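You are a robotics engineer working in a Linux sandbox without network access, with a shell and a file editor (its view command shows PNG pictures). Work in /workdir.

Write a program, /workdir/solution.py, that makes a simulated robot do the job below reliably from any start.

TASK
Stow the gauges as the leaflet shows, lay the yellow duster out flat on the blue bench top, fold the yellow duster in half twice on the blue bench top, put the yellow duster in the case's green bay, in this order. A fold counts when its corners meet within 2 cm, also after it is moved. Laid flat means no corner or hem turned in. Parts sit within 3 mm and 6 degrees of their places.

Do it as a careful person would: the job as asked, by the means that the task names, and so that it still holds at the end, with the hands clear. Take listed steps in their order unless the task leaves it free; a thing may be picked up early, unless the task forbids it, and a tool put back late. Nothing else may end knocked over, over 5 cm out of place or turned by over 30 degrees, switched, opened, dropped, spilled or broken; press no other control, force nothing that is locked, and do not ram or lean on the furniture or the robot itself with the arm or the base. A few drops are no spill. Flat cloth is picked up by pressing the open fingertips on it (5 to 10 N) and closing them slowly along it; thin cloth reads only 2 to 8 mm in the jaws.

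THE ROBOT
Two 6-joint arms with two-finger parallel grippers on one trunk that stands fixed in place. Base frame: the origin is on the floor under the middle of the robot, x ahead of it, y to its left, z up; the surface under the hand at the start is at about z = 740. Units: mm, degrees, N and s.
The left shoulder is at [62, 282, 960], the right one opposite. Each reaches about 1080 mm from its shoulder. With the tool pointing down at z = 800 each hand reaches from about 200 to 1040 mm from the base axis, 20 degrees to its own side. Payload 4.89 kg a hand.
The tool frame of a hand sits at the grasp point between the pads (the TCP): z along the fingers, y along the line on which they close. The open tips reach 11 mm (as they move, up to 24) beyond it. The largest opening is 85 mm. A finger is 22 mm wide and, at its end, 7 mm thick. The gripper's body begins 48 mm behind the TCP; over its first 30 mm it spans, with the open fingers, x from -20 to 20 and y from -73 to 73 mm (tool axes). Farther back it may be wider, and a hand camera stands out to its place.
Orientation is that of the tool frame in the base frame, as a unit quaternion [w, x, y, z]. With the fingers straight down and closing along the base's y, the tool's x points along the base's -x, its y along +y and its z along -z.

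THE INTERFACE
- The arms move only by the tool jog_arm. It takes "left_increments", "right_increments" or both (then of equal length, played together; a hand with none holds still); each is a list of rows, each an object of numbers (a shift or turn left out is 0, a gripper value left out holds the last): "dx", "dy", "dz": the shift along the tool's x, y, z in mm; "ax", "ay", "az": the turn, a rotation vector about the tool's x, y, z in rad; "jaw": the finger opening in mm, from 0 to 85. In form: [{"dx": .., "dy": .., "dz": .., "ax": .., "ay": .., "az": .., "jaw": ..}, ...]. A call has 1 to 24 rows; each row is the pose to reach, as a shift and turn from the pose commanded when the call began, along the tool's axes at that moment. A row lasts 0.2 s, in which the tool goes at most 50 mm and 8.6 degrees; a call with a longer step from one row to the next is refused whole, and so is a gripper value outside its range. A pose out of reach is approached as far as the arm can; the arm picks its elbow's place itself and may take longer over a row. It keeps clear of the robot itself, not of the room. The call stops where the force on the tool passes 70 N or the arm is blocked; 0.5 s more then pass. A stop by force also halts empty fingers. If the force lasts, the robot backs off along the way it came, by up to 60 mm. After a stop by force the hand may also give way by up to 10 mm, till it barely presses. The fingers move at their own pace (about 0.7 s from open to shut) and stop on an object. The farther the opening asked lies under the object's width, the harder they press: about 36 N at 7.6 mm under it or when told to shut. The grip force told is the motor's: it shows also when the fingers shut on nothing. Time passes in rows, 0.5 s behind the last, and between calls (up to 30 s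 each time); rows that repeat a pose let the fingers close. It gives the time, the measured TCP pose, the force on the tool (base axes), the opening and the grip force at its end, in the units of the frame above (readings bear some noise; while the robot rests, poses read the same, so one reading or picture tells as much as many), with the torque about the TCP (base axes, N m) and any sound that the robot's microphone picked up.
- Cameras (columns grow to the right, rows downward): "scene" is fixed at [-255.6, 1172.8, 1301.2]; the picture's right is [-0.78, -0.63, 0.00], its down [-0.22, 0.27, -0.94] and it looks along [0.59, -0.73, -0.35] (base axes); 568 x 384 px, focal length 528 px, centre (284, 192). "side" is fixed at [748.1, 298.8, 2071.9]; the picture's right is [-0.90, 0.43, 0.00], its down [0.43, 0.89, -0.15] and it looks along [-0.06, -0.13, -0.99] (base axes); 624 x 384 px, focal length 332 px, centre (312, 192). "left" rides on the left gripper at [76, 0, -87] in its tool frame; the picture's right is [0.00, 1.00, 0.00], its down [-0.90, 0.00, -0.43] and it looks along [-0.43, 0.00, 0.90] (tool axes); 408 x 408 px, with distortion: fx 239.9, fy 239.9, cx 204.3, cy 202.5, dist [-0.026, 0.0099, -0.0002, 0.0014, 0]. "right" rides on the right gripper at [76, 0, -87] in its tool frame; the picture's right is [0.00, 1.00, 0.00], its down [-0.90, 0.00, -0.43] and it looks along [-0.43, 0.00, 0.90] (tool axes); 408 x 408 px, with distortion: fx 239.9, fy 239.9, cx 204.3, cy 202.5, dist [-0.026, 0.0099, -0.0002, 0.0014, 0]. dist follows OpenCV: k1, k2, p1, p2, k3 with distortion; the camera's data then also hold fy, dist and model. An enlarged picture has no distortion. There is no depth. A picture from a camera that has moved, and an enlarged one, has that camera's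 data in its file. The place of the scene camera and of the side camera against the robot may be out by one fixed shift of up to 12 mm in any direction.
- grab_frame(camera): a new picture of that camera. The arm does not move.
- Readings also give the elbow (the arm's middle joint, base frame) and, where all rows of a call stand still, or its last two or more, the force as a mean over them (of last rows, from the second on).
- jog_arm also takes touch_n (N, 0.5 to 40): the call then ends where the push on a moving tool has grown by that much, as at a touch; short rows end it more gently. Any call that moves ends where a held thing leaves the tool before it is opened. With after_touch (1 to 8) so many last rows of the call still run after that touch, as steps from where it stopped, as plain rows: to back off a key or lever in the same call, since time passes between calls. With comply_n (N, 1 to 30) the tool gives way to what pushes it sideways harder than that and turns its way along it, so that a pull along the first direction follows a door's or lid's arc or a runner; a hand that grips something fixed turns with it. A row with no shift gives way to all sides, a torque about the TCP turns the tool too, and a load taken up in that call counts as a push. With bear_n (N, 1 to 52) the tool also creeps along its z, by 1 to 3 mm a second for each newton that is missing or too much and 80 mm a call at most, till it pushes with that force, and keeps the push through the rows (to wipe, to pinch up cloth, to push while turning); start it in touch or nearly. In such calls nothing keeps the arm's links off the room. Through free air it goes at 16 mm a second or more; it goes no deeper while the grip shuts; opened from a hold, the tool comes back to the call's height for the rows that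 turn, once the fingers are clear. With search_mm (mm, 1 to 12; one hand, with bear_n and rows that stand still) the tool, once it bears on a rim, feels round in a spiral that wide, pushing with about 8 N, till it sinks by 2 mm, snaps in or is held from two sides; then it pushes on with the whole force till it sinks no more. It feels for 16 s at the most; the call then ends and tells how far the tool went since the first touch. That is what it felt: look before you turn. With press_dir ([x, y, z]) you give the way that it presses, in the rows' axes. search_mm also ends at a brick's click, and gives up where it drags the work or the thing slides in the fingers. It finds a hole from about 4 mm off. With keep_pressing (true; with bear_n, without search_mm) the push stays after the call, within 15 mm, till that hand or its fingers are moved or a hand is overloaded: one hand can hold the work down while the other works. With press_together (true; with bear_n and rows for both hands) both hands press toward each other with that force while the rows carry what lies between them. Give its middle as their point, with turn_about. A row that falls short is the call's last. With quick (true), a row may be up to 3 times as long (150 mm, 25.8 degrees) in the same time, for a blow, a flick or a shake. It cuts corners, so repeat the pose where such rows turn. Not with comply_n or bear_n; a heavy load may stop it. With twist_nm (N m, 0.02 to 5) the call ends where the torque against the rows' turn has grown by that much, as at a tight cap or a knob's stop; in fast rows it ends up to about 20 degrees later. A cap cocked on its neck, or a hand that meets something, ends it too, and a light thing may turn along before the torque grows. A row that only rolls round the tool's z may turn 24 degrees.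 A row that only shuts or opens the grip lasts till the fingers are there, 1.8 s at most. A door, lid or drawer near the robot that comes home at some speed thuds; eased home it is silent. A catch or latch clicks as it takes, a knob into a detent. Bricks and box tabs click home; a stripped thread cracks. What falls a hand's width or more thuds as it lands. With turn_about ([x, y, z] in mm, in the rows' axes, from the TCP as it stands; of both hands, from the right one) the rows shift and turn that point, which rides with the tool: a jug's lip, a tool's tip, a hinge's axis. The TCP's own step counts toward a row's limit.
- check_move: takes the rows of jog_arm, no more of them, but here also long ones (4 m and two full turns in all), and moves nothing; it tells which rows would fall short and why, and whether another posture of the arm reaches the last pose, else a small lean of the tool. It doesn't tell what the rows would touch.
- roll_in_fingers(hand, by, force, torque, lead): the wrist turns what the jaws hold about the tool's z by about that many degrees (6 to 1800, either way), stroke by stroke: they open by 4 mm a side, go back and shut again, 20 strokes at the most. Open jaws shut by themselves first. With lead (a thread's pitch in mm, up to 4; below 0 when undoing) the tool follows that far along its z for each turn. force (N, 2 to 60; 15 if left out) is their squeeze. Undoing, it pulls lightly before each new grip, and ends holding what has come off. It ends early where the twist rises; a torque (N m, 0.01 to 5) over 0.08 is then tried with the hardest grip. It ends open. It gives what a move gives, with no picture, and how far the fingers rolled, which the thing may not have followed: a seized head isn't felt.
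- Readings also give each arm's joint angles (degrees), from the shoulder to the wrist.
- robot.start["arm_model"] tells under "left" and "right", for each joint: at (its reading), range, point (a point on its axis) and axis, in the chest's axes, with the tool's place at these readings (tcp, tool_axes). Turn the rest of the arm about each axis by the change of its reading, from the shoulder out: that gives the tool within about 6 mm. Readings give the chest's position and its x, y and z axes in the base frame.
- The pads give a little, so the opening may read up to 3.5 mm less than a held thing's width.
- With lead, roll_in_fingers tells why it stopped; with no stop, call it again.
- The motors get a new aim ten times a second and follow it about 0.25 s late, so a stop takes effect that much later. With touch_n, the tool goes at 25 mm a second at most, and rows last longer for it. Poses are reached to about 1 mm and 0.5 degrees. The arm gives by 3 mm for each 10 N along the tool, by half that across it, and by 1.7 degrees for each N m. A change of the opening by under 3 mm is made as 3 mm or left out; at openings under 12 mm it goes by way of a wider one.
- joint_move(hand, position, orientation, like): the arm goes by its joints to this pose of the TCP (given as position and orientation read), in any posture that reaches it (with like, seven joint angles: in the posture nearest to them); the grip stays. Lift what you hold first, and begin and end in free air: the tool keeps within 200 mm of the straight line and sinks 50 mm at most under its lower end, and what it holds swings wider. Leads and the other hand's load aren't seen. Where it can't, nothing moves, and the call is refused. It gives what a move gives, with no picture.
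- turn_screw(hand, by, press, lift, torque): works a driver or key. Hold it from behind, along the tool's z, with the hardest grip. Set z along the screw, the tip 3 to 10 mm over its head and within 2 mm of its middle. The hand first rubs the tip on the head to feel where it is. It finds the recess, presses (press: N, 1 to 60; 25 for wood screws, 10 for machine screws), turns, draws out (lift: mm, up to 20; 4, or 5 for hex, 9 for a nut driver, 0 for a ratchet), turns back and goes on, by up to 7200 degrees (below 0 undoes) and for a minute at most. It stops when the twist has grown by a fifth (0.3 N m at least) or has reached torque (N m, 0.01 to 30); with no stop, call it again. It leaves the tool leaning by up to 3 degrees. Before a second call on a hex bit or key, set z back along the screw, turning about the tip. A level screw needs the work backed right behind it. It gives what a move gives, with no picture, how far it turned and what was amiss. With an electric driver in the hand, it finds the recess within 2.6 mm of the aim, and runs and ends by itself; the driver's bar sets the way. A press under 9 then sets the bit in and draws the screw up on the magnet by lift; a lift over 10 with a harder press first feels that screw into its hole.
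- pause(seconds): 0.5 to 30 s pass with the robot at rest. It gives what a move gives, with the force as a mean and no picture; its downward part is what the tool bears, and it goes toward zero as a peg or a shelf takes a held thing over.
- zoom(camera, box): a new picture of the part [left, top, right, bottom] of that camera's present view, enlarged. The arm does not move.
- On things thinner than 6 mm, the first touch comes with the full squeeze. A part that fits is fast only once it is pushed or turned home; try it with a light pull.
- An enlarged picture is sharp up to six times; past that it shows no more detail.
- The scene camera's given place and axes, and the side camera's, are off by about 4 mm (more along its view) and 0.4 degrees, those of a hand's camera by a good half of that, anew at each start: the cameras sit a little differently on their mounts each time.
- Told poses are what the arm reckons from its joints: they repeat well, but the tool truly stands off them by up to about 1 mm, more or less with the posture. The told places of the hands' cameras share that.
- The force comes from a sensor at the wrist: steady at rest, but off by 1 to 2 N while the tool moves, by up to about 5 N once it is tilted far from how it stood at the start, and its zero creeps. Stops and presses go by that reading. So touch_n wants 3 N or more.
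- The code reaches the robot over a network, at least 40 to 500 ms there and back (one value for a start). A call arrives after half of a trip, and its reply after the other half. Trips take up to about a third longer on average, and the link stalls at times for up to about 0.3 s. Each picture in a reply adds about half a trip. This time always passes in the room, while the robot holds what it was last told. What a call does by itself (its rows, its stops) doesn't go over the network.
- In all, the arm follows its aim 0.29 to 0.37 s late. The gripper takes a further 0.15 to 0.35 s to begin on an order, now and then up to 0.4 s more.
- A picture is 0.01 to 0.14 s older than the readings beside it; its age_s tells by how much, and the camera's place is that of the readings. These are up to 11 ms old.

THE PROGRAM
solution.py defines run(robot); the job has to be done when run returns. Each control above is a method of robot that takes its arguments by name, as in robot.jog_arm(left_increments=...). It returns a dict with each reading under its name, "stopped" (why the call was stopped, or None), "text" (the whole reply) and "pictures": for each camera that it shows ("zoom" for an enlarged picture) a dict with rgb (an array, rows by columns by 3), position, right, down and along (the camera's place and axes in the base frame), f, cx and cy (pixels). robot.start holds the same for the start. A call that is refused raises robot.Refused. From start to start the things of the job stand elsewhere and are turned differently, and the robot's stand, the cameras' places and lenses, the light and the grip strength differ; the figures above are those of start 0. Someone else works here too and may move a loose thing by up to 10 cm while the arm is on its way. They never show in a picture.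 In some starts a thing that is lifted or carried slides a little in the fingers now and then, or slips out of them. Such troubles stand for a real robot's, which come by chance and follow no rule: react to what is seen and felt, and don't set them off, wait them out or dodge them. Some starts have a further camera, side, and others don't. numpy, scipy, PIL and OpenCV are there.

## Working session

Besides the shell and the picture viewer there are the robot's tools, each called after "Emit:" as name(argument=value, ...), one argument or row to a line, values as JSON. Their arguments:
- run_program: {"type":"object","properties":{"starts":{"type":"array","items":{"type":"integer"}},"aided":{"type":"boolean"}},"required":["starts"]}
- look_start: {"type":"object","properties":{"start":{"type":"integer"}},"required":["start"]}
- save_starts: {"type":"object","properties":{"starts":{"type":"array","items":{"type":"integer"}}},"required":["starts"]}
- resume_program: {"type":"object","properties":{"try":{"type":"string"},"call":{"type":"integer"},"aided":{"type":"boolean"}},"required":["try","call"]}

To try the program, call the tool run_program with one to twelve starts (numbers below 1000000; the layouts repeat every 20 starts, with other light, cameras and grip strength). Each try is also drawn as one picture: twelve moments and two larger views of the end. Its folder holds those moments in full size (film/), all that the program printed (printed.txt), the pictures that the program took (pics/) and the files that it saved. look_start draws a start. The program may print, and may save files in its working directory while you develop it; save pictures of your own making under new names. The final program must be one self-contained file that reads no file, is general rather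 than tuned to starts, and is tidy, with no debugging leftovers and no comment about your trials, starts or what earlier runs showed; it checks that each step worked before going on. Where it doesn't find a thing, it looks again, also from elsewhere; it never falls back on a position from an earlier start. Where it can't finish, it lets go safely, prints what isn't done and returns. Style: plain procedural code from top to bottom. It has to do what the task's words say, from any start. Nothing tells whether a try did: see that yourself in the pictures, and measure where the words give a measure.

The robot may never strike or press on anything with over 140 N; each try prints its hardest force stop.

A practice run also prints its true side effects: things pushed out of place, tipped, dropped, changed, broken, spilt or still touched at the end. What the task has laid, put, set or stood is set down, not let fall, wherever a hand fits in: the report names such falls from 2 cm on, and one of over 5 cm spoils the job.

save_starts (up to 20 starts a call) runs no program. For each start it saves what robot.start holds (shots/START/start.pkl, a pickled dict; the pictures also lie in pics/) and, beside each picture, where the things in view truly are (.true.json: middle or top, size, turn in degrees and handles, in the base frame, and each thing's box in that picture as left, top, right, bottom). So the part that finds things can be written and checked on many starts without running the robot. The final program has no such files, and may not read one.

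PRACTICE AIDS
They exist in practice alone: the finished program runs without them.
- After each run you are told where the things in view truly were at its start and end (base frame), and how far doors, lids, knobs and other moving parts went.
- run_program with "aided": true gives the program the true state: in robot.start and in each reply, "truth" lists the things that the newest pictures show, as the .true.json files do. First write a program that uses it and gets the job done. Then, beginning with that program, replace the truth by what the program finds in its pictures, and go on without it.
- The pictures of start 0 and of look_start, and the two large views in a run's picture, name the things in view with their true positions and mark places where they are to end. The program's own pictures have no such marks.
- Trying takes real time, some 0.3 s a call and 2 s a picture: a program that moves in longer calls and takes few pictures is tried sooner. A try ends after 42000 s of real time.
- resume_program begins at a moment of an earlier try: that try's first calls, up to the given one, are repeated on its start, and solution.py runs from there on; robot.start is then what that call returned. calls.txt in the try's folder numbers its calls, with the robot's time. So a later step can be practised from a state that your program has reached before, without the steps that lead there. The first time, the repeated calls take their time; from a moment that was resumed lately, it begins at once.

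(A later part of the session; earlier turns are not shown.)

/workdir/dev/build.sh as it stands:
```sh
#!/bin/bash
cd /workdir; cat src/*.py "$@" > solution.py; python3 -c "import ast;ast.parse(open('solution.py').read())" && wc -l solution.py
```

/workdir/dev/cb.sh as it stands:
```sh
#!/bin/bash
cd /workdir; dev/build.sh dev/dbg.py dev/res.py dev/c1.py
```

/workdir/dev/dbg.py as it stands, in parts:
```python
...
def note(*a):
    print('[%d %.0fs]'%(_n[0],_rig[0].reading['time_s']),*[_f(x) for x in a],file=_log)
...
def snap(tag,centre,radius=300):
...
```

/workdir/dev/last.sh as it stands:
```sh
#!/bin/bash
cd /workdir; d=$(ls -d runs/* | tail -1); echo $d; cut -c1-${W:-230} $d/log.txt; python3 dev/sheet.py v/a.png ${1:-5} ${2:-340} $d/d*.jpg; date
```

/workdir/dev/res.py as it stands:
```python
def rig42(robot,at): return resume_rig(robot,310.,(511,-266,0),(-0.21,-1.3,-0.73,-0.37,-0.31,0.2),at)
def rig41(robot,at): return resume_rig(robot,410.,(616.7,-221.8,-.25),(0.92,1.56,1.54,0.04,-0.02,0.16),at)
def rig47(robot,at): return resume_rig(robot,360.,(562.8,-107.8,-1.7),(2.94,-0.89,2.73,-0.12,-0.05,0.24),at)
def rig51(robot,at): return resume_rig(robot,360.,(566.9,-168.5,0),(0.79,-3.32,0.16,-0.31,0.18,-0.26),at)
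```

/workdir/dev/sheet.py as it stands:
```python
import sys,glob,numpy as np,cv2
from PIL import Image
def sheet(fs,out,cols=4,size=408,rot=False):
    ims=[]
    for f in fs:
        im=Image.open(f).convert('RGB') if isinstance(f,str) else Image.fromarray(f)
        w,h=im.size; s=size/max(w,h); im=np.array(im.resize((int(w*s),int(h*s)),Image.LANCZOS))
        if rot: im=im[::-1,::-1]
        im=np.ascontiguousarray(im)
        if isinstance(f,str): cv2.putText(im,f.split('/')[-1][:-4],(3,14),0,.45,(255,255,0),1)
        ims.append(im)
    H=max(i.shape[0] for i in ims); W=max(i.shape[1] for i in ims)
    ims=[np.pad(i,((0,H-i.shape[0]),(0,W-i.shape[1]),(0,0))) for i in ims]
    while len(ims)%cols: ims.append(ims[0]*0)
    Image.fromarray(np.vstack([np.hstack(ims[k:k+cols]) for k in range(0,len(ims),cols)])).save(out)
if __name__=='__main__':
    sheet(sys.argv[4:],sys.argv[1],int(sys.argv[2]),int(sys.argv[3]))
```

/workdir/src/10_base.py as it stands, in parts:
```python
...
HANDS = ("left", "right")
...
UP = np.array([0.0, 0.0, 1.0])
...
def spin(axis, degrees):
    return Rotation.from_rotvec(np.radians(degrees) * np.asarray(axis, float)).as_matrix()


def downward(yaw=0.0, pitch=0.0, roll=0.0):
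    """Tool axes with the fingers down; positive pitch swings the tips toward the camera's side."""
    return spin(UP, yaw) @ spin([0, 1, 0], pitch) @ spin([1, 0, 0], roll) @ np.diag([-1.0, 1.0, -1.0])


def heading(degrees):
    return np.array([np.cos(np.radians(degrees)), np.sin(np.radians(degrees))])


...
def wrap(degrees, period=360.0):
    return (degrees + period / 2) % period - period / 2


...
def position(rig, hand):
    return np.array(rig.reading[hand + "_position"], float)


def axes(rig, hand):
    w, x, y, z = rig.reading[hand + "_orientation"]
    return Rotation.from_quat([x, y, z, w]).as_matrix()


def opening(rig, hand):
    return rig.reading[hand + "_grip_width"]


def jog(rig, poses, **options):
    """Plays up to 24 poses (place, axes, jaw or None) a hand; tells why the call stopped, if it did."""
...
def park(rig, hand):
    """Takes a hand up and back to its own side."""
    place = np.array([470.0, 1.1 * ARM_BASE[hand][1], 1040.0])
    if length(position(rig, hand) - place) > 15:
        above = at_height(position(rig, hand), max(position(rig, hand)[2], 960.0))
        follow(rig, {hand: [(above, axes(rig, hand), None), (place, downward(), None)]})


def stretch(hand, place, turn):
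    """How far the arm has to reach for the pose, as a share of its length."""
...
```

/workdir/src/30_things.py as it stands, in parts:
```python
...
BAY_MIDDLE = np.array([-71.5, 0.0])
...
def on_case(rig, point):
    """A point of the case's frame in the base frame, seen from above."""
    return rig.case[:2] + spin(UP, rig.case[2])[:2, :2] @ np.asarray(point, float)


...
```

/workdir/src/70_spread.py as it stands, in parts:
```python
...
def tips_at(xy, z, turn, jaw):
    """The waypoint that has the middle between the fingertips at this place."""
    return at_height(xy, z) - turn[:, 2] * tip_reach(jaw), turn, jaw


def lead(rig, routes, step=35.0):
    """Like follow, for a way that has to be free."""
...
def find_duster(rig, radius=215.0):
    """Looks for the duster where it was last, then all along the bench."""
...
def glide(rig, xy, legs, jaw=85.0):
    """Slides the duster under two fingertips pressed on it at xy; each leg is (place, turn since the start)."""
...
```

View /workdir/v/b.png

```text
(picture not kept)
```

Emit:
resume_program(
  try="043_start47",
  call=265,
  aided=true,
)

```text
start 47: the program ran to its end; ended at 678 s after 50 calls; force stops 0; side effects: none; picture: runs/045_start47/film.png
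truly, at the start (base frame, mm): small setting ring middle [747.0, -319.0, 748.0], turned -34.0 degrees; small master plug middle [623.0, 27.0, 762.0], turned 44.0 degrees; middle setting ring middle [523.0, -291.0, 748.0], turned 146.0 degrees; middle master plug middle [775.0, -108.0, 762.0], turned 130.0 degrees; large setting ring middle [755.0, -400.0, 748.0], turned 124.0 degrees; large master plug middle [577.0, 229.0, 762.0], turned 86.0 degrees; small vee block middle [460.0, 34.0, 755.0], turned 128.0 degrees; small vee block middle [664.0, 265.0, 755.0], turned -129.0 degrees; cylinder square middle [640.0, 184.0, 763.0], turned -170.0 degrees; yellow duster middle [537.0, 424.0, 759.0], its own corners [[580.0, 470.0, 741.0], [623.0, 381.0, 753.0], [520.0, 304.0, 741.0], [494.0, 476.0, 741.0]], 33% lying open; blue bench top top [700.0, 90.0, 740.0], turned -90.0 degrees; case's green bay top [493.0, -120.0, 750.0], turned -90.0 degrees; wooden case middle [565.0, -120.0, 757.0], turned -90.0 degrees; leaflet middle [913.0, -78.0, 873.0], turned -92.0 degrees
truly, at the end (base frame, mm): small setting ring middle [614.0, -43.0, 770.0], turned -34.0 degrees; small master plug middle [709.0, -48.0, 772.0], turned 43.0 degrees; middle setting ring middle [612.0, -103.0, 770.0], turned 144.0 degrees; middle master plug middle [707.0, -110.0, 772.0], turned 133.0 degrees; large setting ring middle [610.0, -169.0, 770.0], turned 124.0 degrees; large master plug middle [706.0, -172.0, 772.0], turned 85.0 degrees; small vee block middle [662.0, -74.0, 765.0], turned -91.0 degrees; small vee block middle [661.0, -142.0, 765.0], turned -92.0 degrees; cylinder square middle [659.0, -187.0, 773.0], turned -172.0 degrees; yellow duster middle [405.0, 99.0, 745.0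], its own corners [[355.0, 181.0, 741.0], [336.0, 165.0, 739.0], [332.0, 161.0, 743.0], [341.0, 165.0, 745.0]], 28% lying open; blue bench top top [700.0, 90.0, 740.0], turned -90.0 degrees; case's green bay top [489.0, -104.0, 750.0], turned -92.0 degrees; wooden case middle [560.0, -106.0, 757.0], turned -92.0 degrees
```

```bash
cd /workdir && dev/last.sh 5 300 | grep -v "glide.*None"
```

```text
runs/045_start47
[5 553s] duster [515.  218.6] [290. 285.] -0.43 share 0.99 whole 4 FLAT 0.99 [[370,362,743],[654,361,741],[653,75,741],[368,82,741]]
[10 577s] pinched 2.8 2.8
[12 580s] TRUTH hang {'centre': [515.0, 219.0, 864.0], 'top_z': 942.0, 'own_corners': [[517.0, 363.0, 799.0], [523.0, 362.0, 800.0], [517.0, 75.0, 799.0], [516.0, 78.0, 798.0]], 'lies_open': 0.1}
[14 590s] laid [510.   171.63] 2.5 2.5
[17 596s] TRUTH free {'centre': [454.0, 173.0, 742.0], 'top_z': 746.0, 'own_corners': [[389.0, 318.0, 744.0], [388.0, 316.0, 741.0], [387.0, 29.0, 741.0], [389.0, 30.0, 743.0]], 'lies_open': 0.53}
[20 603s] duster [458.7 173.8] [288. 145.] 89.42 share 0.51 whole 4  0.53 [[389,318,744],[388,316,741],[387,29,741],[389,30,743]]
[28 619s] duster [533.  125.4] [289. 143.] 1.24 share 0.5 whole 4  0.51 [[672,200,745],[670,200,741],[387,194,741],[388,192,743]]
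[33 642s] pinched 4.0 3.7
[35 646s] TRUTH hang {'centre': [532.0, 133.0, 868.0], 'top_z': 946.0, 'own_corners': [[530.0, 213.0, 817.0], [532.0, 200.0, 799.0], [529.0, 197.0, 798.0], [528.0, 197.0, 808.0]], 'lies_open': 0.08}
[37 655s] laid [510.   100.93] 3.7 3.7
[40 660s] TRUTH free {'centre': [458.0, 106.0, 745.0], 'top_z': 766.0, 'own_corners': [[407.0, 186.0, 741.0], [388.0, 170.0, 741.0], [384.0, 166.0, 743.0], [393.0, 171.0, 746.0]], 'lies_open': 0.28}
[43 668s] duster [465.7 106.4] [160. 156.] -88.31 share 0.28 whole 3  0.28 [[407,186,741],[388,170,741],[384,166,743],[393,171,746]]
[50 678s] duster [411.5  99.2] [162. 156.] -89.31 share 0.28 whole 3  0.28 [[355,181,741],[336,165,739],[332,161,743],[341,165,745]]
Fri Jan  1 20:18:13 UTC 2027
```

View /workdir/v/a.png

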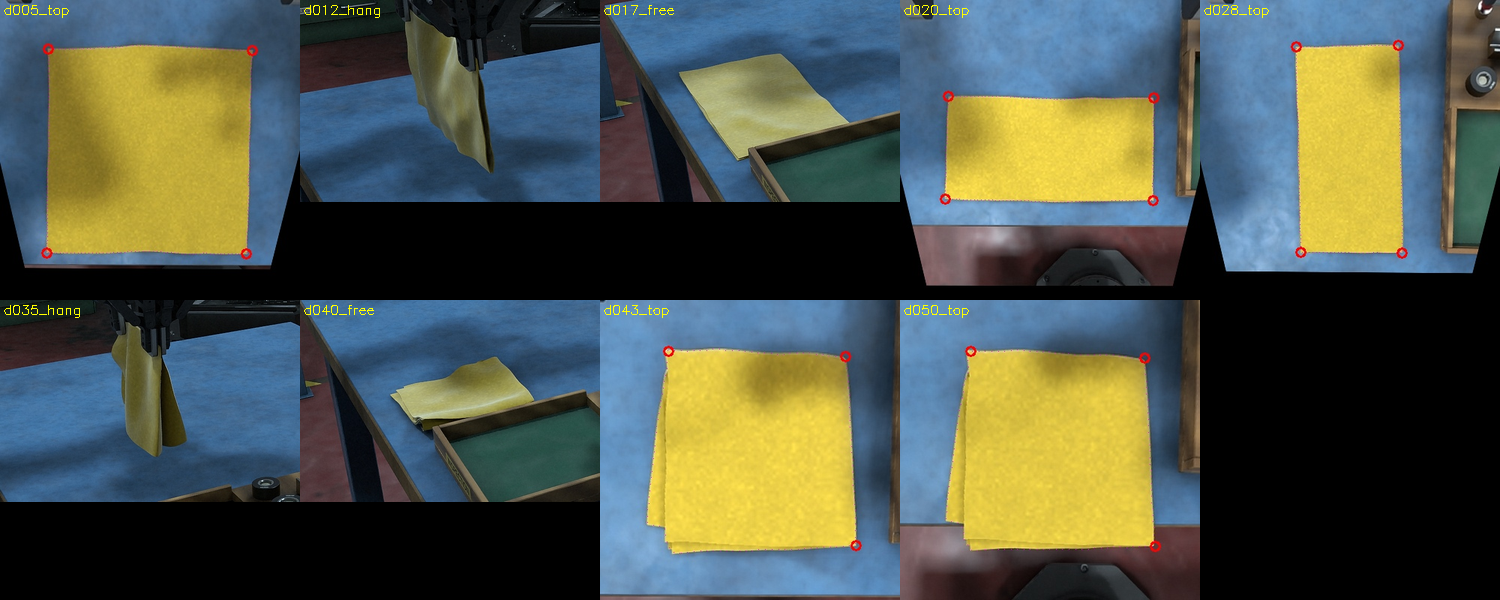

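```bash
cd /workdir
cat > dev/c1.py <<'E'
def run(robot):
    rig=rig47(robot,(533,125)); F=360.; Y=143.; h='left'
    d=find_duster(rig,170)
    xy=d.centre-40*heading(d.angle)
    glide(rig,xy,[(np.array([F-27+d.sides[0]/2-40,Y]),-d.angle)])
    rig.duster_at=np.array([F+115,Y]); d=find_duster(rig,170)
    park(rig,'right')
    def T(x,z,t,w=0.): return tips_at((F+x,Y),z,spin([0,1,0],t)@downward(-90),w)
    lead(rig,{h:[T(60,950,0,85),T(40,880,-15,85),T(-14,800,-40,85),T(-14,741,-40,85)]})
    lead(rig,{h:[T(-4,741,-40,85)]},5)
    ws=list(np.arange(85,0,-6))+[0,0,0]
    jog(rig,{h:[T(-4,741+4*(w<20),-40,w) for w in ws]})
    note('grip',opening(rig,h),rig.reading[h+'_ft_force'])
    lead(rig,{h:[T(15,790,-35),T(60,825,-20),T(115,840,0)]},12); snap('apex',(F+115,Y,780),150)
    lead(rig,{h:[T(170,820,20),T(215,780,32)]},12); snap('late',(F+150,Y,780),150)
    lead(rig,{h:[T(235,756,35)]},8); snap('down',(F+150,Y,780),150); note(opening(rig,h))
    jog(rig,{h:[T(235+w/4,756+w/4,35,w) for w in (8,12,16,16,16)]})
    lead(rig,{h:[T(261,782,35,16),T(280,820,20,16),T(235,940,0,16)]},15); snap('free',(F+150,Y,780),150)
    rig.duster_at=np.array([F+190,Y]); d=find_duster(rig,120)
E
dev/cb.sh
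```

```text
1251 solution.py
```

Emit:
resume_program(
  try="045_start47",
  call=292,
  aided=true,
)

```text
start 47: the program ran to its end; ended at 674 s after 28 calls; force stops 0; side effects: none; picture: runs/046_start47/film.png
truly, at the start (base frame, mm): small setting ring middle [747.0, -319.0, 748.0], turned -34.0 degrees; small master plug middle [623.0, 27.0, 762.0], turned 44.0 degrees; middle setting ring middle [523.0, -291.0, 748.0], turned 146.0 degrees; middle master plug middle [775.0, -108.0, 762.0], turned 130.0 degrees; large setting ring middle [755.0, -400.0, 748.0], turned 124.0 degrees; large master plug middle [577.0, 229.0, 762.0], turned 86.0 degrees; small vee block middle [460.0, 34.0, 755.0], turned 128.0 degrees; small vee block middle [664.0, 265.0, 755.0], turned -129.0 degrees; cylinder square middle [640.0, 184.0, 763.0], turned -170.0 degrees; yellow duster middle [537.0, 424.0, 759.0], its own corners [[580.0, 470.0, 741.0], [623.0, 381.0, 753.0], [520.0, 304.0, 741.0], [494.0, 476.0, 741.0]], 33% lying open; blue bench top top [700.0, 90.0, 740.0], turned -90.0 degrees; case's green bay top [493.0, -120.0, 750.0], turned -90.0 degrees; wooden case middle [565.0, -120.0, 757.0], turned -90.0 degrees; leaflet middle [913.0, -78.0, 873.0], turned -92.0 degrees
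truly, at the end (base frame, mm): small setting ring middle [614.0, -43.0, 770.0], turned -34.0 degrees; small master plug middle [709.0, -48.0, 772.0], turned 43.0 degrees; middle setting ring middle [612.0, -103.0, 770.0], turned 144.0 degrees; middle master plug middle [707.0, -110.0, 772.0], turned 133.0 degrees; large setting ring middle [610.0, -169.0, 770.0], turned 124.0 degrees; large master plug middle [706.0, -172.0, 772.0], turned 85.0 degrees; small vee block middle [662.0, -74.0, 765.0], turned -91.0 degrees; small vee block middle [661.0, -142.0, 765.0], turned -92.0 degrees; cylinder square middle [659.0, -187.0, 773.0], turned -172.0 degrees; yellow duster middle [555.0, 147.0, 745.0], its own corners [[617.0, 212.0, 743.0], [615.0, 212.0, 741.0], [622.0, 220.0, 746.0], [627.0, 215.0, 744.0]], 28% lying open; blue bench top top [700.0, 90.0, 740.0], turned -90.0 degrees; case's green bay top [489.0, -104.0, 750.0], turned -92.0 degrees; wooden case middle [560.0, -106.0, 757.0], turned -92.0 degrees
```

```bash
cd /workdir && dev/last.sh 4 340 | grep -v "glide.*None"
```

```text
runs/046_start47
[5 621s] duster [533.  125.3] [289. 144.] 1.24 share 0.51 whole 4  0.51 [[672,200,745],[670,200,741],[387,194,741],[388,192,743]]
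[12 633s] duster [478.  141.8] [290. 145.] -0.24 share 0.51 whole 3  0.52 [[621,212,744],[619,212,741],[333,214,736],[334,212,738]]
[16 650s] grip 12.1 [0.7, -1.0, 0.0]
[18 654s] TRUTH apex {'centre': [507.0, 147.0, 771.0], 'top_z': 869.0, 'own_corners': [[616.0, 211.0, 745.0], [615.0, 212.0, 741.0], [430.0, 170.0, 820.0], [486.0, 218.0, 848.0]], 'lies_open': 0.32}
[20 658s] TRUTH late {'centre': [544.0, 147.0, 753.0], 'top_z': 812.0, 'own_corners': [[616.0, 211.0, 745.0], [615.0, 212.0, 741.0], [528.0, 172.0, 779.0], [607.0, 213.0, 776.0]], 'lies_open': 0.27}
[22 660s] TRUTH down {'centre': [552.0, 147.0, 748.0], 'top_z': 785.0, 'own_corners': [[617.0, 212.0, 744.0], [615.0, 212.0, 741.0], [548.0, 174.0, 756.0], [626.0, 211.0, 749.0]], 'lies_open': 0.25}
[22 660s] 3.7
[25 666s] TRUTH free {'centre': [555.0, 147.0, 745.0], 'top_z': 764.0, 'own_corners': [[617.0, 212.0, 743.0], [615.0, 212.0, 741.0], [622.0, 220.0, 746.0], [627.0, 215.0, 744.0]], 'lies_open': 0.28}
[28 674s] duster [560.2 144.4] [156. 151.] -86.52 share 0.27 whole 4  0.28 [[617,212,743],[615,212,741],[622,220,746],[627,215,744]]
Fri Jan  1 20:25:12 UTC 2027
```

View /workdir/v/a.png

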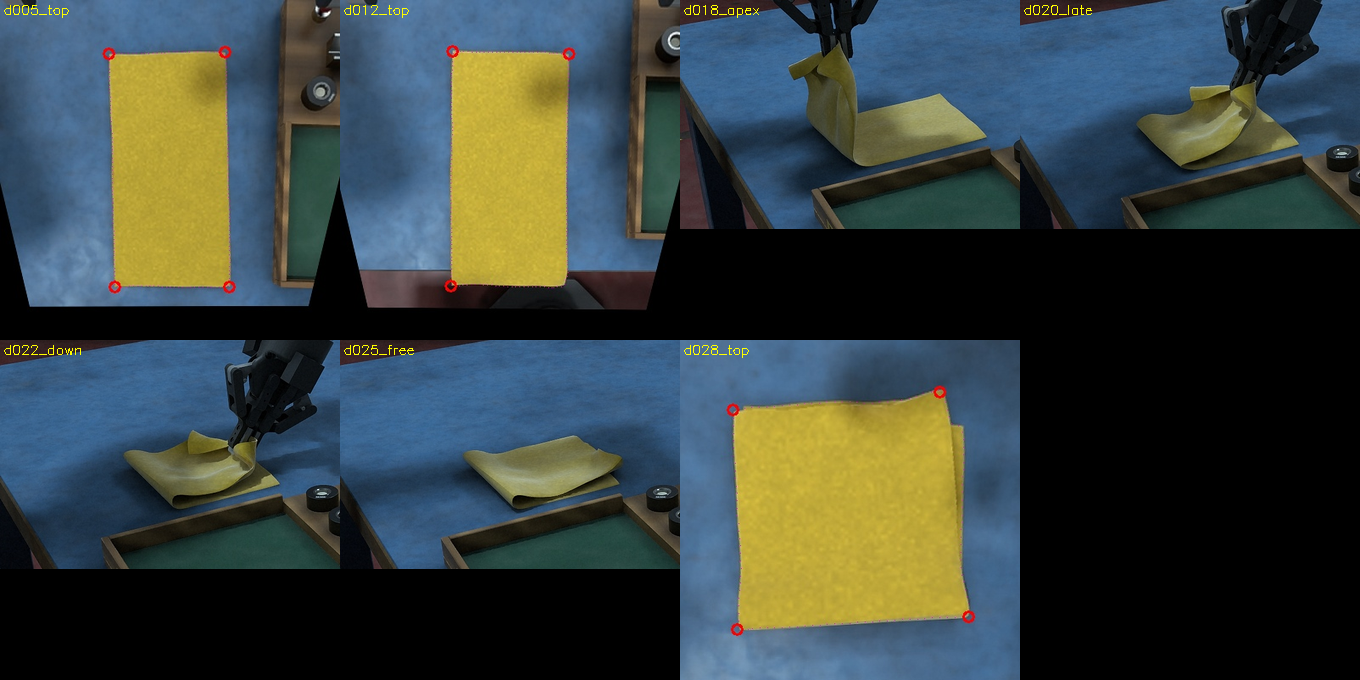

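```bash
cd /workdir
cat > dev/c1.py <<'E'
def run(robot):
    rig=rig47(robot,(478,142)); F=360.; Y=142.
    def T(x,z,t,w=0.,ap=0.): return {h:tips_at((F+x,Y+s*(48+ap)),z,spin([0,1,0],t)@downward(-90*s,-8),w) for h,s in zip(HANDS,(1,-1))}
    def go(st,step=35): lead(rig,{h:[s[h] for s in st] for h in HANDS},step)
    go([T(60,950,0,85,100),T(40,880,-15,85),T(-14,800,-40,85),T(-14,741,-40,85)])
    go([T(-4,741,-40,85)],5)
    ws=list(np.arange(85,0,-6))+[0,0,0,0,0]
    jog(rig,{h:[T(-4,741+4*(w<20),-40,w)[h] for w in ws] for h in HANDS})
    note('grip',opening(rig,'left'),opening(rig,'right'),rig.reading['left_ft_force'],rig.reading['right_ft_force'])
    go([T(15,790,-35),T(60,825,-20),T(115,840,0)],12); snap('apex',(F+115,Y,780),150)
    go([T(170,820,12),T(215,780,20)],12)
    go([T(233,756,22)],8); snap('down',(F+150,Y,780),150); note(opening(rig,'left'),opening(rig,'right'))
    jog(rig,{h:[T(233+w/4,756+w/4,22,w)[h] for w in (8,12,16,16,16)] for h in HANDS})
    go([T(255,780,22,16),T(275,820,10,16),T(235,940,0,16,100)],15); snap('free',(F+150,Y,780),150)
    rig.duster_at=np.array([F+190,Y]); d=find_duster(rig,120)
    a=wrap(d.angle,90); L=np.ptp(d.outline@heading(a)); Y=100.
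    glide(rig,d.centre+15*heading(a),[(np.array([F-27+L/2+15,Y]),-a)])
    rig.duster_at=np.array([F+45,Y]); d=find_duster(rig,120)
    h='right'; Y=d.centre[1]
    def G(x,z,t,w=0.): return tips_at((F+x,Y),z,spin([0,1,0],t)@downward(-90),w)
    lead(rig,{h:[G(60,950,0,85),G(40,880,-15,85),G(-14,800,-40,85),G(-14,741,-40,85)]})
    lead(rig,{h:[G(-4,741,-40,85)]},5)
    jog(rig,{h:[G(-4,741+4*(w<20),-40,w) for w in ws]}); note('grip',opening(rig,h))
    lead(rig,{h:[G(0,790,-35),G(50,900,-25)]},15); snap('hang',(F+50,Y,830),130)
    bay=on_case(rig,BAY_MIDDLE)
    def B(y,z,t,w=0.): return tips_at(bay+[0,y],z,spin(UP,90)@spin([0,1,0],t)@downward(-90),w)
    lead(rig,{h:[B(170,900,-20),B(150,868,-25)]},20); snap('out',(bay[0],bay[1]+100,800),130)
    lead(rig,{h:[B(90,845,-35),B(30,822,-40)]},12); snap('over',(bay[0],bay[1]+50,800),130)
    lead(rig,{h:[B(-20,795,-40),B(-46,768,-38)]},10); snap('in',(bay[0],bay[1],780),130)
    jog(rig,{h:[B(-46-w/4,768+w/4,-38,w) for w in (8,12,16,16,16)]})
    lead(rig,{h:[B(-68,795,-38,16),B(-85,830,-25,16),B(-60,940,0,16)]},15); snap('free',(bay[0],bay[1],780),130)
    rig.duster_at=bay; d=find_duster(rig,120)
E
dev/cb.sh
```

```text
1264 solution.py
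```

Emit:
resume_program(
  try="046_start47",
  call=303,
  aided=true,
)

```text
start 47: the program crashed; ended at 639 s after 4 calls; force stops 0; side effects: none; picture: runs/047_start47/film.png
truly, at the start (base frame, mm): small setting ring middle [747.0, -319.0, 748.0], turned -34.0 degrees; small master plug middle [623.0, 27.0, 762.0], turned 44.0 degrees; middle setting ring middle [523.0, -291.0, 748.0], turned 146.0 degrees; middle master plug middle [775.0, -108.0, 762.0], turned 130.0 degrees; large setting ring middle [755.0, -400.0, 748.0], turned 124.0 degrees; large master plug middle [577.0, 229.0, 762.0], turned 86.0 degrees; small vee block middle [460.0, 34.0, 755.0], turned 128.0 degrees; small vee block middle [664.0, 265.0, 755.0], turned -129.0 degrees; cylinder square middle [640.0, 184.0, 763.0], turned -170.0 degrees; yellow duster middle [537.0, 424.0, 759.0], its own corners [[580.0, 470.0, 741.0], [623.0, 381.0, 753.0], [520.0, 304.0, 741.0], [494.0, 476.0, 741.0]], 33% lying open; blue bench top top [700.0, 90.0, 740.0], turned -90.0 degrees; case's green bay top [493.0, -120.0, 750.0], turned -90.0 degrees; wooden case middle [565.0, -120.0, 757.0], turned -90.0 degrees; leaflet middle [913.0, -78.0, 873.0], turned -92.0 degrees
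truly, at the end (base frame, mm): small setting ring middle [614.0, -43.0, 770.0], turned -34.0 degrees; small master plug middle [709.0, -48.0, 772.0], turned 43.0 degrees; middle setting ring middle [612.0, -103.0, 770.0], turned 144.0 degrees; middle master plug middle [707.0, -110.0, 772.0], turned 133.0 degrees; large setting ring middle [610.0, -169.0, 770.0], turned 124.0 degrees; large master plug middle [706.0, -172.0, 772.0], turned 85.0 degrees; small vee block middle [662.0, -74.0, 765.0], turned -91.0 degrees; small vee block middle [661.0, -142.0, 765.0], turned -92.0 degrees; cylinder square middle [659.0, -187.0, 773.0], turned -172.0 degrees; yellow duster middle [476.0, 146.0, 741.0], its own corners [[621.0, 212.0, 744.0], [619.0, 212.0, 741.0], [333.0, 214.0, 736.0], [334.0, 212.0, 738.0]], 52% lying open; blue bench top top [700.0, 90.0, 740.0], turned -90.0 degrees; case's green bay top [489.0, -104.0, 750.0], turned -92.0 degrees; wooden case middle [560.0, -106.0, 757.0], turned -92.0 degrees
Traceback (most recent call last):
  File "solution.py", line 1237, in run
    go([T(60,950,0,85,100),T(40,880,-15,85),T(-14,800,-40,85),T(-14,741,-40,85)])
    ~~^^^^^^^^^^^^^^^^^^^^^^^^^^^^^^^^^^^^^^^^^^^^^^^^^^^^^^^^^^^^^^^^^^^^^^^^^^^
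  File "solution.py", line 1236, in go
    def go(st,step=35): lead(rig,{h:[s[h] for s in st] for h in HANDS},step)
                        ~~~~^^^^^^^^^^^^^^^^^^^^^^^^^^^^^^^^^^^^^^^^^^^^^^^^
  File "solution.py", line 1039, in lead
    raise Stuck("an arm did not get through: " + stopped)
<run_path>.Stuck: an arm did not get through: fell short
```

```bash
cd /workdir && dev/last.sh 5 300 | grep -v "glide.*None"
```

```text
runs/047_start47
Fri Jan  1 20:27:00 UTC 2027Traceback (most recent call last):
  File "/workdir/dev/sheet.py", line 17, in <module>
    sheet(sys.argv[4:],sys.argv[1],int(sys.argv[2]),int(sys.argv[3]))
    ~~~~~^^^^^^^^^^^^^^^^^^^^^^^^^^^^^^^^^^^^^^^^^^^^^^^^^^^^^^^^^^^^
  File "/workdir/dev/sheet.py", line 6, in sheet
    im=Image.open(f).convert('RGB') if isinstance(f,str) else Image.fromarray(f)
       ~~~~~~~~~~^^^
    fp = builtins.open(filename, "rb")
FileNotFoundError: [Errno 2] No such file or directory: 'runs/047_start47/d*.jpg'
```

View /workdir/v/a.png

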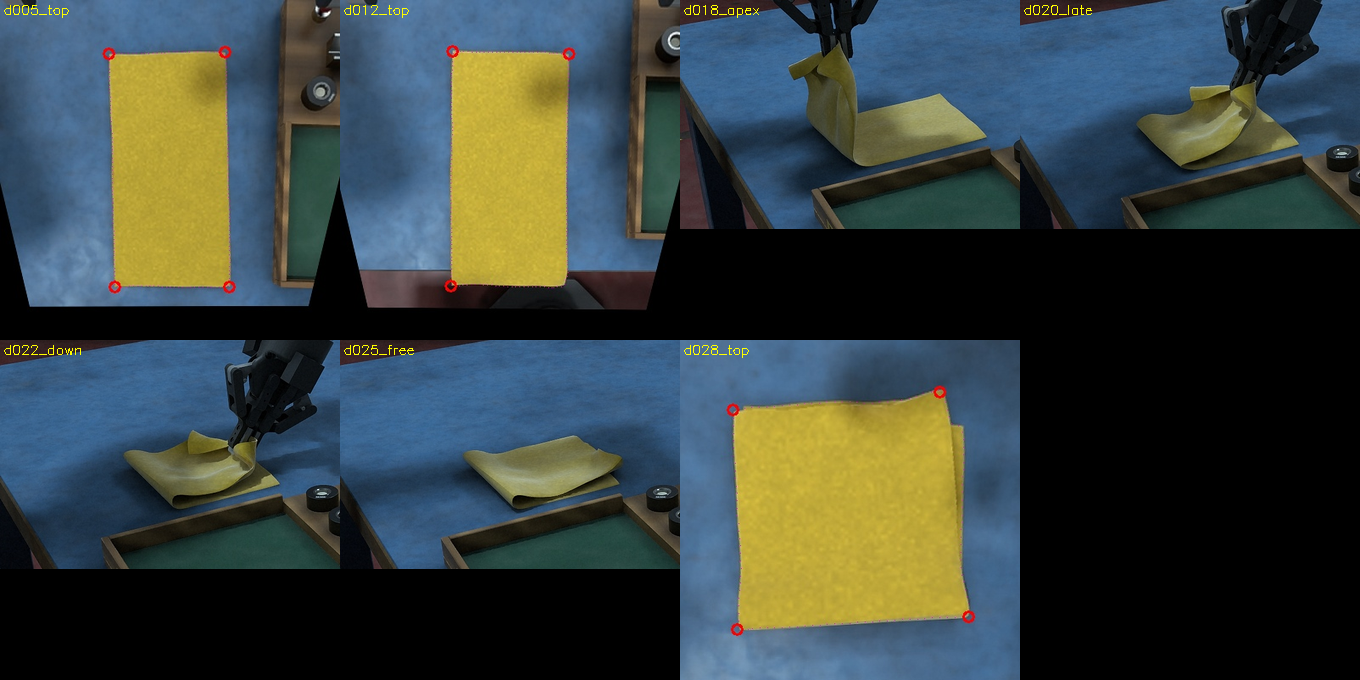

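```bash
cd /workdir && python3 - <<'E'
s=open('dev/c1.py').read()
s=s.replace("    rig=rig47(robot,(478,142)); F=360.; Y=142.\n","""    rig=rig47(robot,(533,125)); F=360.; Y=90.
    d=find_duster(rig,170)
    glide(rig,d.centre-40*heading(d.angle),[(np.array([F-27+d.sides[0]/2-40,Y]),-d.angle)])
    rig.duster_at=np.array([F+115,Y]); d=find_duster(rig,170); Y=d.centre[1]
    for h,s in zip(HANDS,(1,-1)):
        for x in (296,346):
            for t in (-40,-32):
                res=[]
                for y in (-60,0,60,100,140,180):
                    P,R,_=tips_at((x,s*y),741,spin([0,1,0],t)@downward(-90*s,-8),85)
                    Fr=axes(rig,h); v=np.r_[Fr.T@(P-position(rig,h)),Rotation.from_matrix(Fr.T@R).as_rotvec()]
                    r=rig.robot.check_move(**{h+'_increments':[dict(zip(("dx","dy","dz","ax","ay","az"),map(float,v)))]})['text']
                    res.append('X' if 'short' in r and 'no row' not in r.lower() else '.')
                note(h,x,t,''.join(res),r[:110].replace('\\n',' ') if t==-40 else '')
""")
open('dev/c1.py','w').write(s)
E
dev/cb.sh; sed -i 's#python3 dev/sheet.py#rm -f v/a.png; ls $d/d*.jpg >/dev/null 2>\&1 \&\& python3 dev/sheet.py#' dev/last.sh
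```

```text
1277 solution.py
```

Emit:
resume_program(
  try="045_start47",
  call=292,
  aided=true,
)

```text
start 47: the program ran to its end; ended at 739 s after 103 calls; force stops 0; side effects: none; picture: runs/048_start47/film.png
truly, at the start (base frame, mm): small setting ring middle [747.0, -319.0, 748.0], turned -34.0 degrees; small master plug middle [623.0, 27.0, 762.0], turned 44.0 degrees; middle setting ring middle [523.0, -291.0, 748.0], turned 146.0 degrees; middle master plug middle [775.0, -108.0, 762.0], turned 130.0 degrees; large setting ring middle [755.0, -400.0, 748.0], turned 124.0 degrees; large master plug middle [577.0, 229.0, 762.0], turned 86.0 degrees; small vee block middle [460.0, 34.0, 755.0], turned 128.0 degrees; small vee block middle [664.0, 265.0, 755.0], turned -129.0 degrees; cylinder square middle [640.0, 184.0, 763.0], turned -170.0 degrees; yellow duster middle [537.0, 424.0, 759.0], its own corners [[580.0, 470.0, 741.0], [623.0, 381.0, 753.0], [520.0, 304.0, 741.0], [494.0, 476.0, 741.0]], 33% lying open; blue bench top top [700.0, 90.0, 740.0], turned -90.0 degrees; case's green bay top [493.0, -120.0, 750.0], turned -90.0 degrees; wooden case middle [565.0, -120.0, 757.0], turned -90.0 degrees; leaflet middle [913.0, -78.0, 873.0], turned -92.0 degrees
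truly, at the end (base frame, mm): small setting ring middle [614.0, -43.0, 770.0], turned -34.0 degrees; small master plug middle [709.0, -48.0, 772.0], turned 43.0 degrees; middle setting ring middle [612.0, -103.0, 770.0], turned 144.0 degrees; middle master plug middle [707.0, -110.0, 772.0], turned 133.0 degrees; large setting ring middle [610.0, -169.0, 770.0], turned 124.0 degrees; large master plug middle [706.0, -172.0, 772.0], turned 85.0 degrees; small vee block middle [662.0, -74.0, 765.0], turned -91.0 degrees; small vee block middle [661.0, -142.0, 765.0], turned -92.0 degrees; cylinder square middle [659.0, -187.0, 773.0], turned -172.0 degrees; yellow duster middle [580.0, 57.0, 748.0], its own corners [[627.0, 143.0, 744.0], [624.0, 143.0, 741.0], [634.0, 87.0, 750.0], [649.0, 81.0, 750.0]], 26% lying open; blue bench top top [700.0, 90.0, 740.0], turned -90.0 degrees; case's green bay top [489.0, -104.0, 750.0], turned -92.0 degrees; wooden case middle [560.0, -106.0, 757.0], turned -92.0 degrees
```

```bash
cd /workdir && dev/last.sh 5 300 | grep -v "glide.*None"
```

```text
runs/048_start47
[5 621s] duster [532.9 125.3] [289. 144.] 1.23 share 0.51 whole 4  0.51 [[672,200,745],[670,200,741],[387,194,741],[388,192,743]]
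[12 633s] duster [478.   89.9] [288. 144.] 0.11 share 0.51 whole 3  0.53 [[619,161,745],[617,162,741],[333,161,736],[334,160,738]]
[18 633s] left 296 -40 ...XXX left hand would fall short: row 1 (row 1: the arm would meet the robot's body; short by 195.0 mm and 43.0 degr
[24 633s] left 296 -32 ....XX 
[30 633s] left 346 -40 ....XX left hand would fall short: row 1 (row 1: the arm would meet the robot's body; short by 159.0 mm and 37.0 degr
[36 633s] left 346 -32 .....X 
[42 633s] right 296 -40 ....XX right hand would fall short: row 1 (row 1: the arm would meet the robot's body; short by 37.0 mm and 8.0 degre
[48 633s] right 296 -32 .....X 
[54 633s] right 346 -40 .....X right hand would fall short: row 1 (row 1: the arm would meet the robot's body; short by 22.0 mm and 5.0 degre
[60 633s] right 346 -32 .....X 
[63 664s] grip 7.8 6.5 [-7.7, -3.7, 0.0] [-9.2, 3.1, -8.9]
[65 668s] TRUTH apex {'centre': [505.0, 88.0, 775.0], 'top_z': 875.0, 'own_corners': [[612.0, 151.0, 745.0], [610.0, 151.0, 741.0], [475.0, 149.0, 873.0], [477.0, 154.0, 873.0]], 'lies_open': 0.3}
[68 673s] TRUTH down {'centre': [551.0, 88.0, 748.0], 'top_z': 785.0, 'own_corners': [[614.0, 150.0, 743.0], [612.0, 151.0, 741.0], [604.0, 149.0, 785.0], [605.0, 154.0, 784.0]], 'lies_open': 0.25}
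[68 673s] 2.8 2.8
[71 679s] TRUTH free {'centre': [589.0, 53.0, 750.0], 'top_z': 796.0, 'own_corners': [[625.0, 145.0, 744.0], [622.0, 145.0, 741.0], [639.0, 89.0, 750.0], [651.0, 82.0, 750.0]], 'lies_open': 0.27}
[74 686s] duster [591.   43.9] [210. 159.] 73.64 share 0.3 CUT 3  0.27 [[625,145,744],[622,145,741],[639,89,750],[651,82,750]]
[76 689s] duster [594.7  42.3] [211. 165.] 74.06 share 0.29 whole 3  0.27 [[625,145,744],[622,145,741],[639,89,750],[651,82,750]]
[80 697s] glide right [ -0.22  -1.3  -16.3 ] [0.3, -0.3, -0.2] fell short
[83 700s] duster [557.9  56.3] [187.  98.] 69.26 share 0.13 CUT 3  0.26 [[627,143,744],[624,143,741],[634,87,750],[649,81,750]]
[85 702s] duster [588.4  52.5] [194. 158.] 70.55 share 0.27 whole 3  0.26 [[627,143,744],[624,143,741],[634,87,750],[649,81,750]]
[88 714s] grip 0.0
[90 718s] TRUTH hang {'centre': [580.0, 57.0, 748.0], 'top_z': 797.0, 'own_corners': [[627.0, 143.0, 744.0], [624.0, 143.0, 741.0], [634.0, 87.0, 750.0], [649.0, 81.0, 750.0]], 'lies_open': 0.26}
[92 722s] TRUTH out {'centre': [580.0, 57.0, 748.0], 'top_z': 797.0, 'own_corners': [[627.0, 143.0, 744.0], [624.0, 143.0, 741.0], [634.0, 87.0, 750.0], [649.0, 81.0, 750.0]], 'lies_open': 0.26}
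[94 726s] TRUTH over {'centre': [580.0, 57.0, 748.0], 'top_z': 797.0, 'own_corners': [[627.0, 143.0, 744.0], [624.0, 143.0, 741.0], [634.0, 87.0, 750.0], [649.0, 81.0, 750.0]], 'lies_open': 0.26}
[96 729s] TRUTH in {'centre': [580.0, 57.0, 748.0], 'top_z': 797.0, 'own_corners': [[627.0, 143.0, 744.0], [624.0, 143.0, 741.0], [634.0, 87.0, 750.0], [649.0, 81.0, 750.0]], 'lies_open': 0.26}
[99 734s] TRUTH free {'centre': [580.0, 57.0, 748.0], 'top_z': 797.0, 'own_corners': [[627.0, 143.0, 744.0], [624.0, 143.0, 741.0], [634.0, 87.0, 750.0], [649.0, 81.0, 750.0]], 'lies_open': 0.26}
[101 737s] duster [544.6  27.6] [136.  86.] 0.0 share 0.1 CUT 1  0.26 [[627,143,744],[624,143,741],[634,87,750],[649,81,750]]
[103 739s] duster [588.1  53.1] [194. 158.] 69.6 share 0.26 whole 3  0.26 [[627,143,744],[624,143,741],[634,87,750],[649,81,750]]
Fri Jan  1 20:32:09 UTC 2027
```

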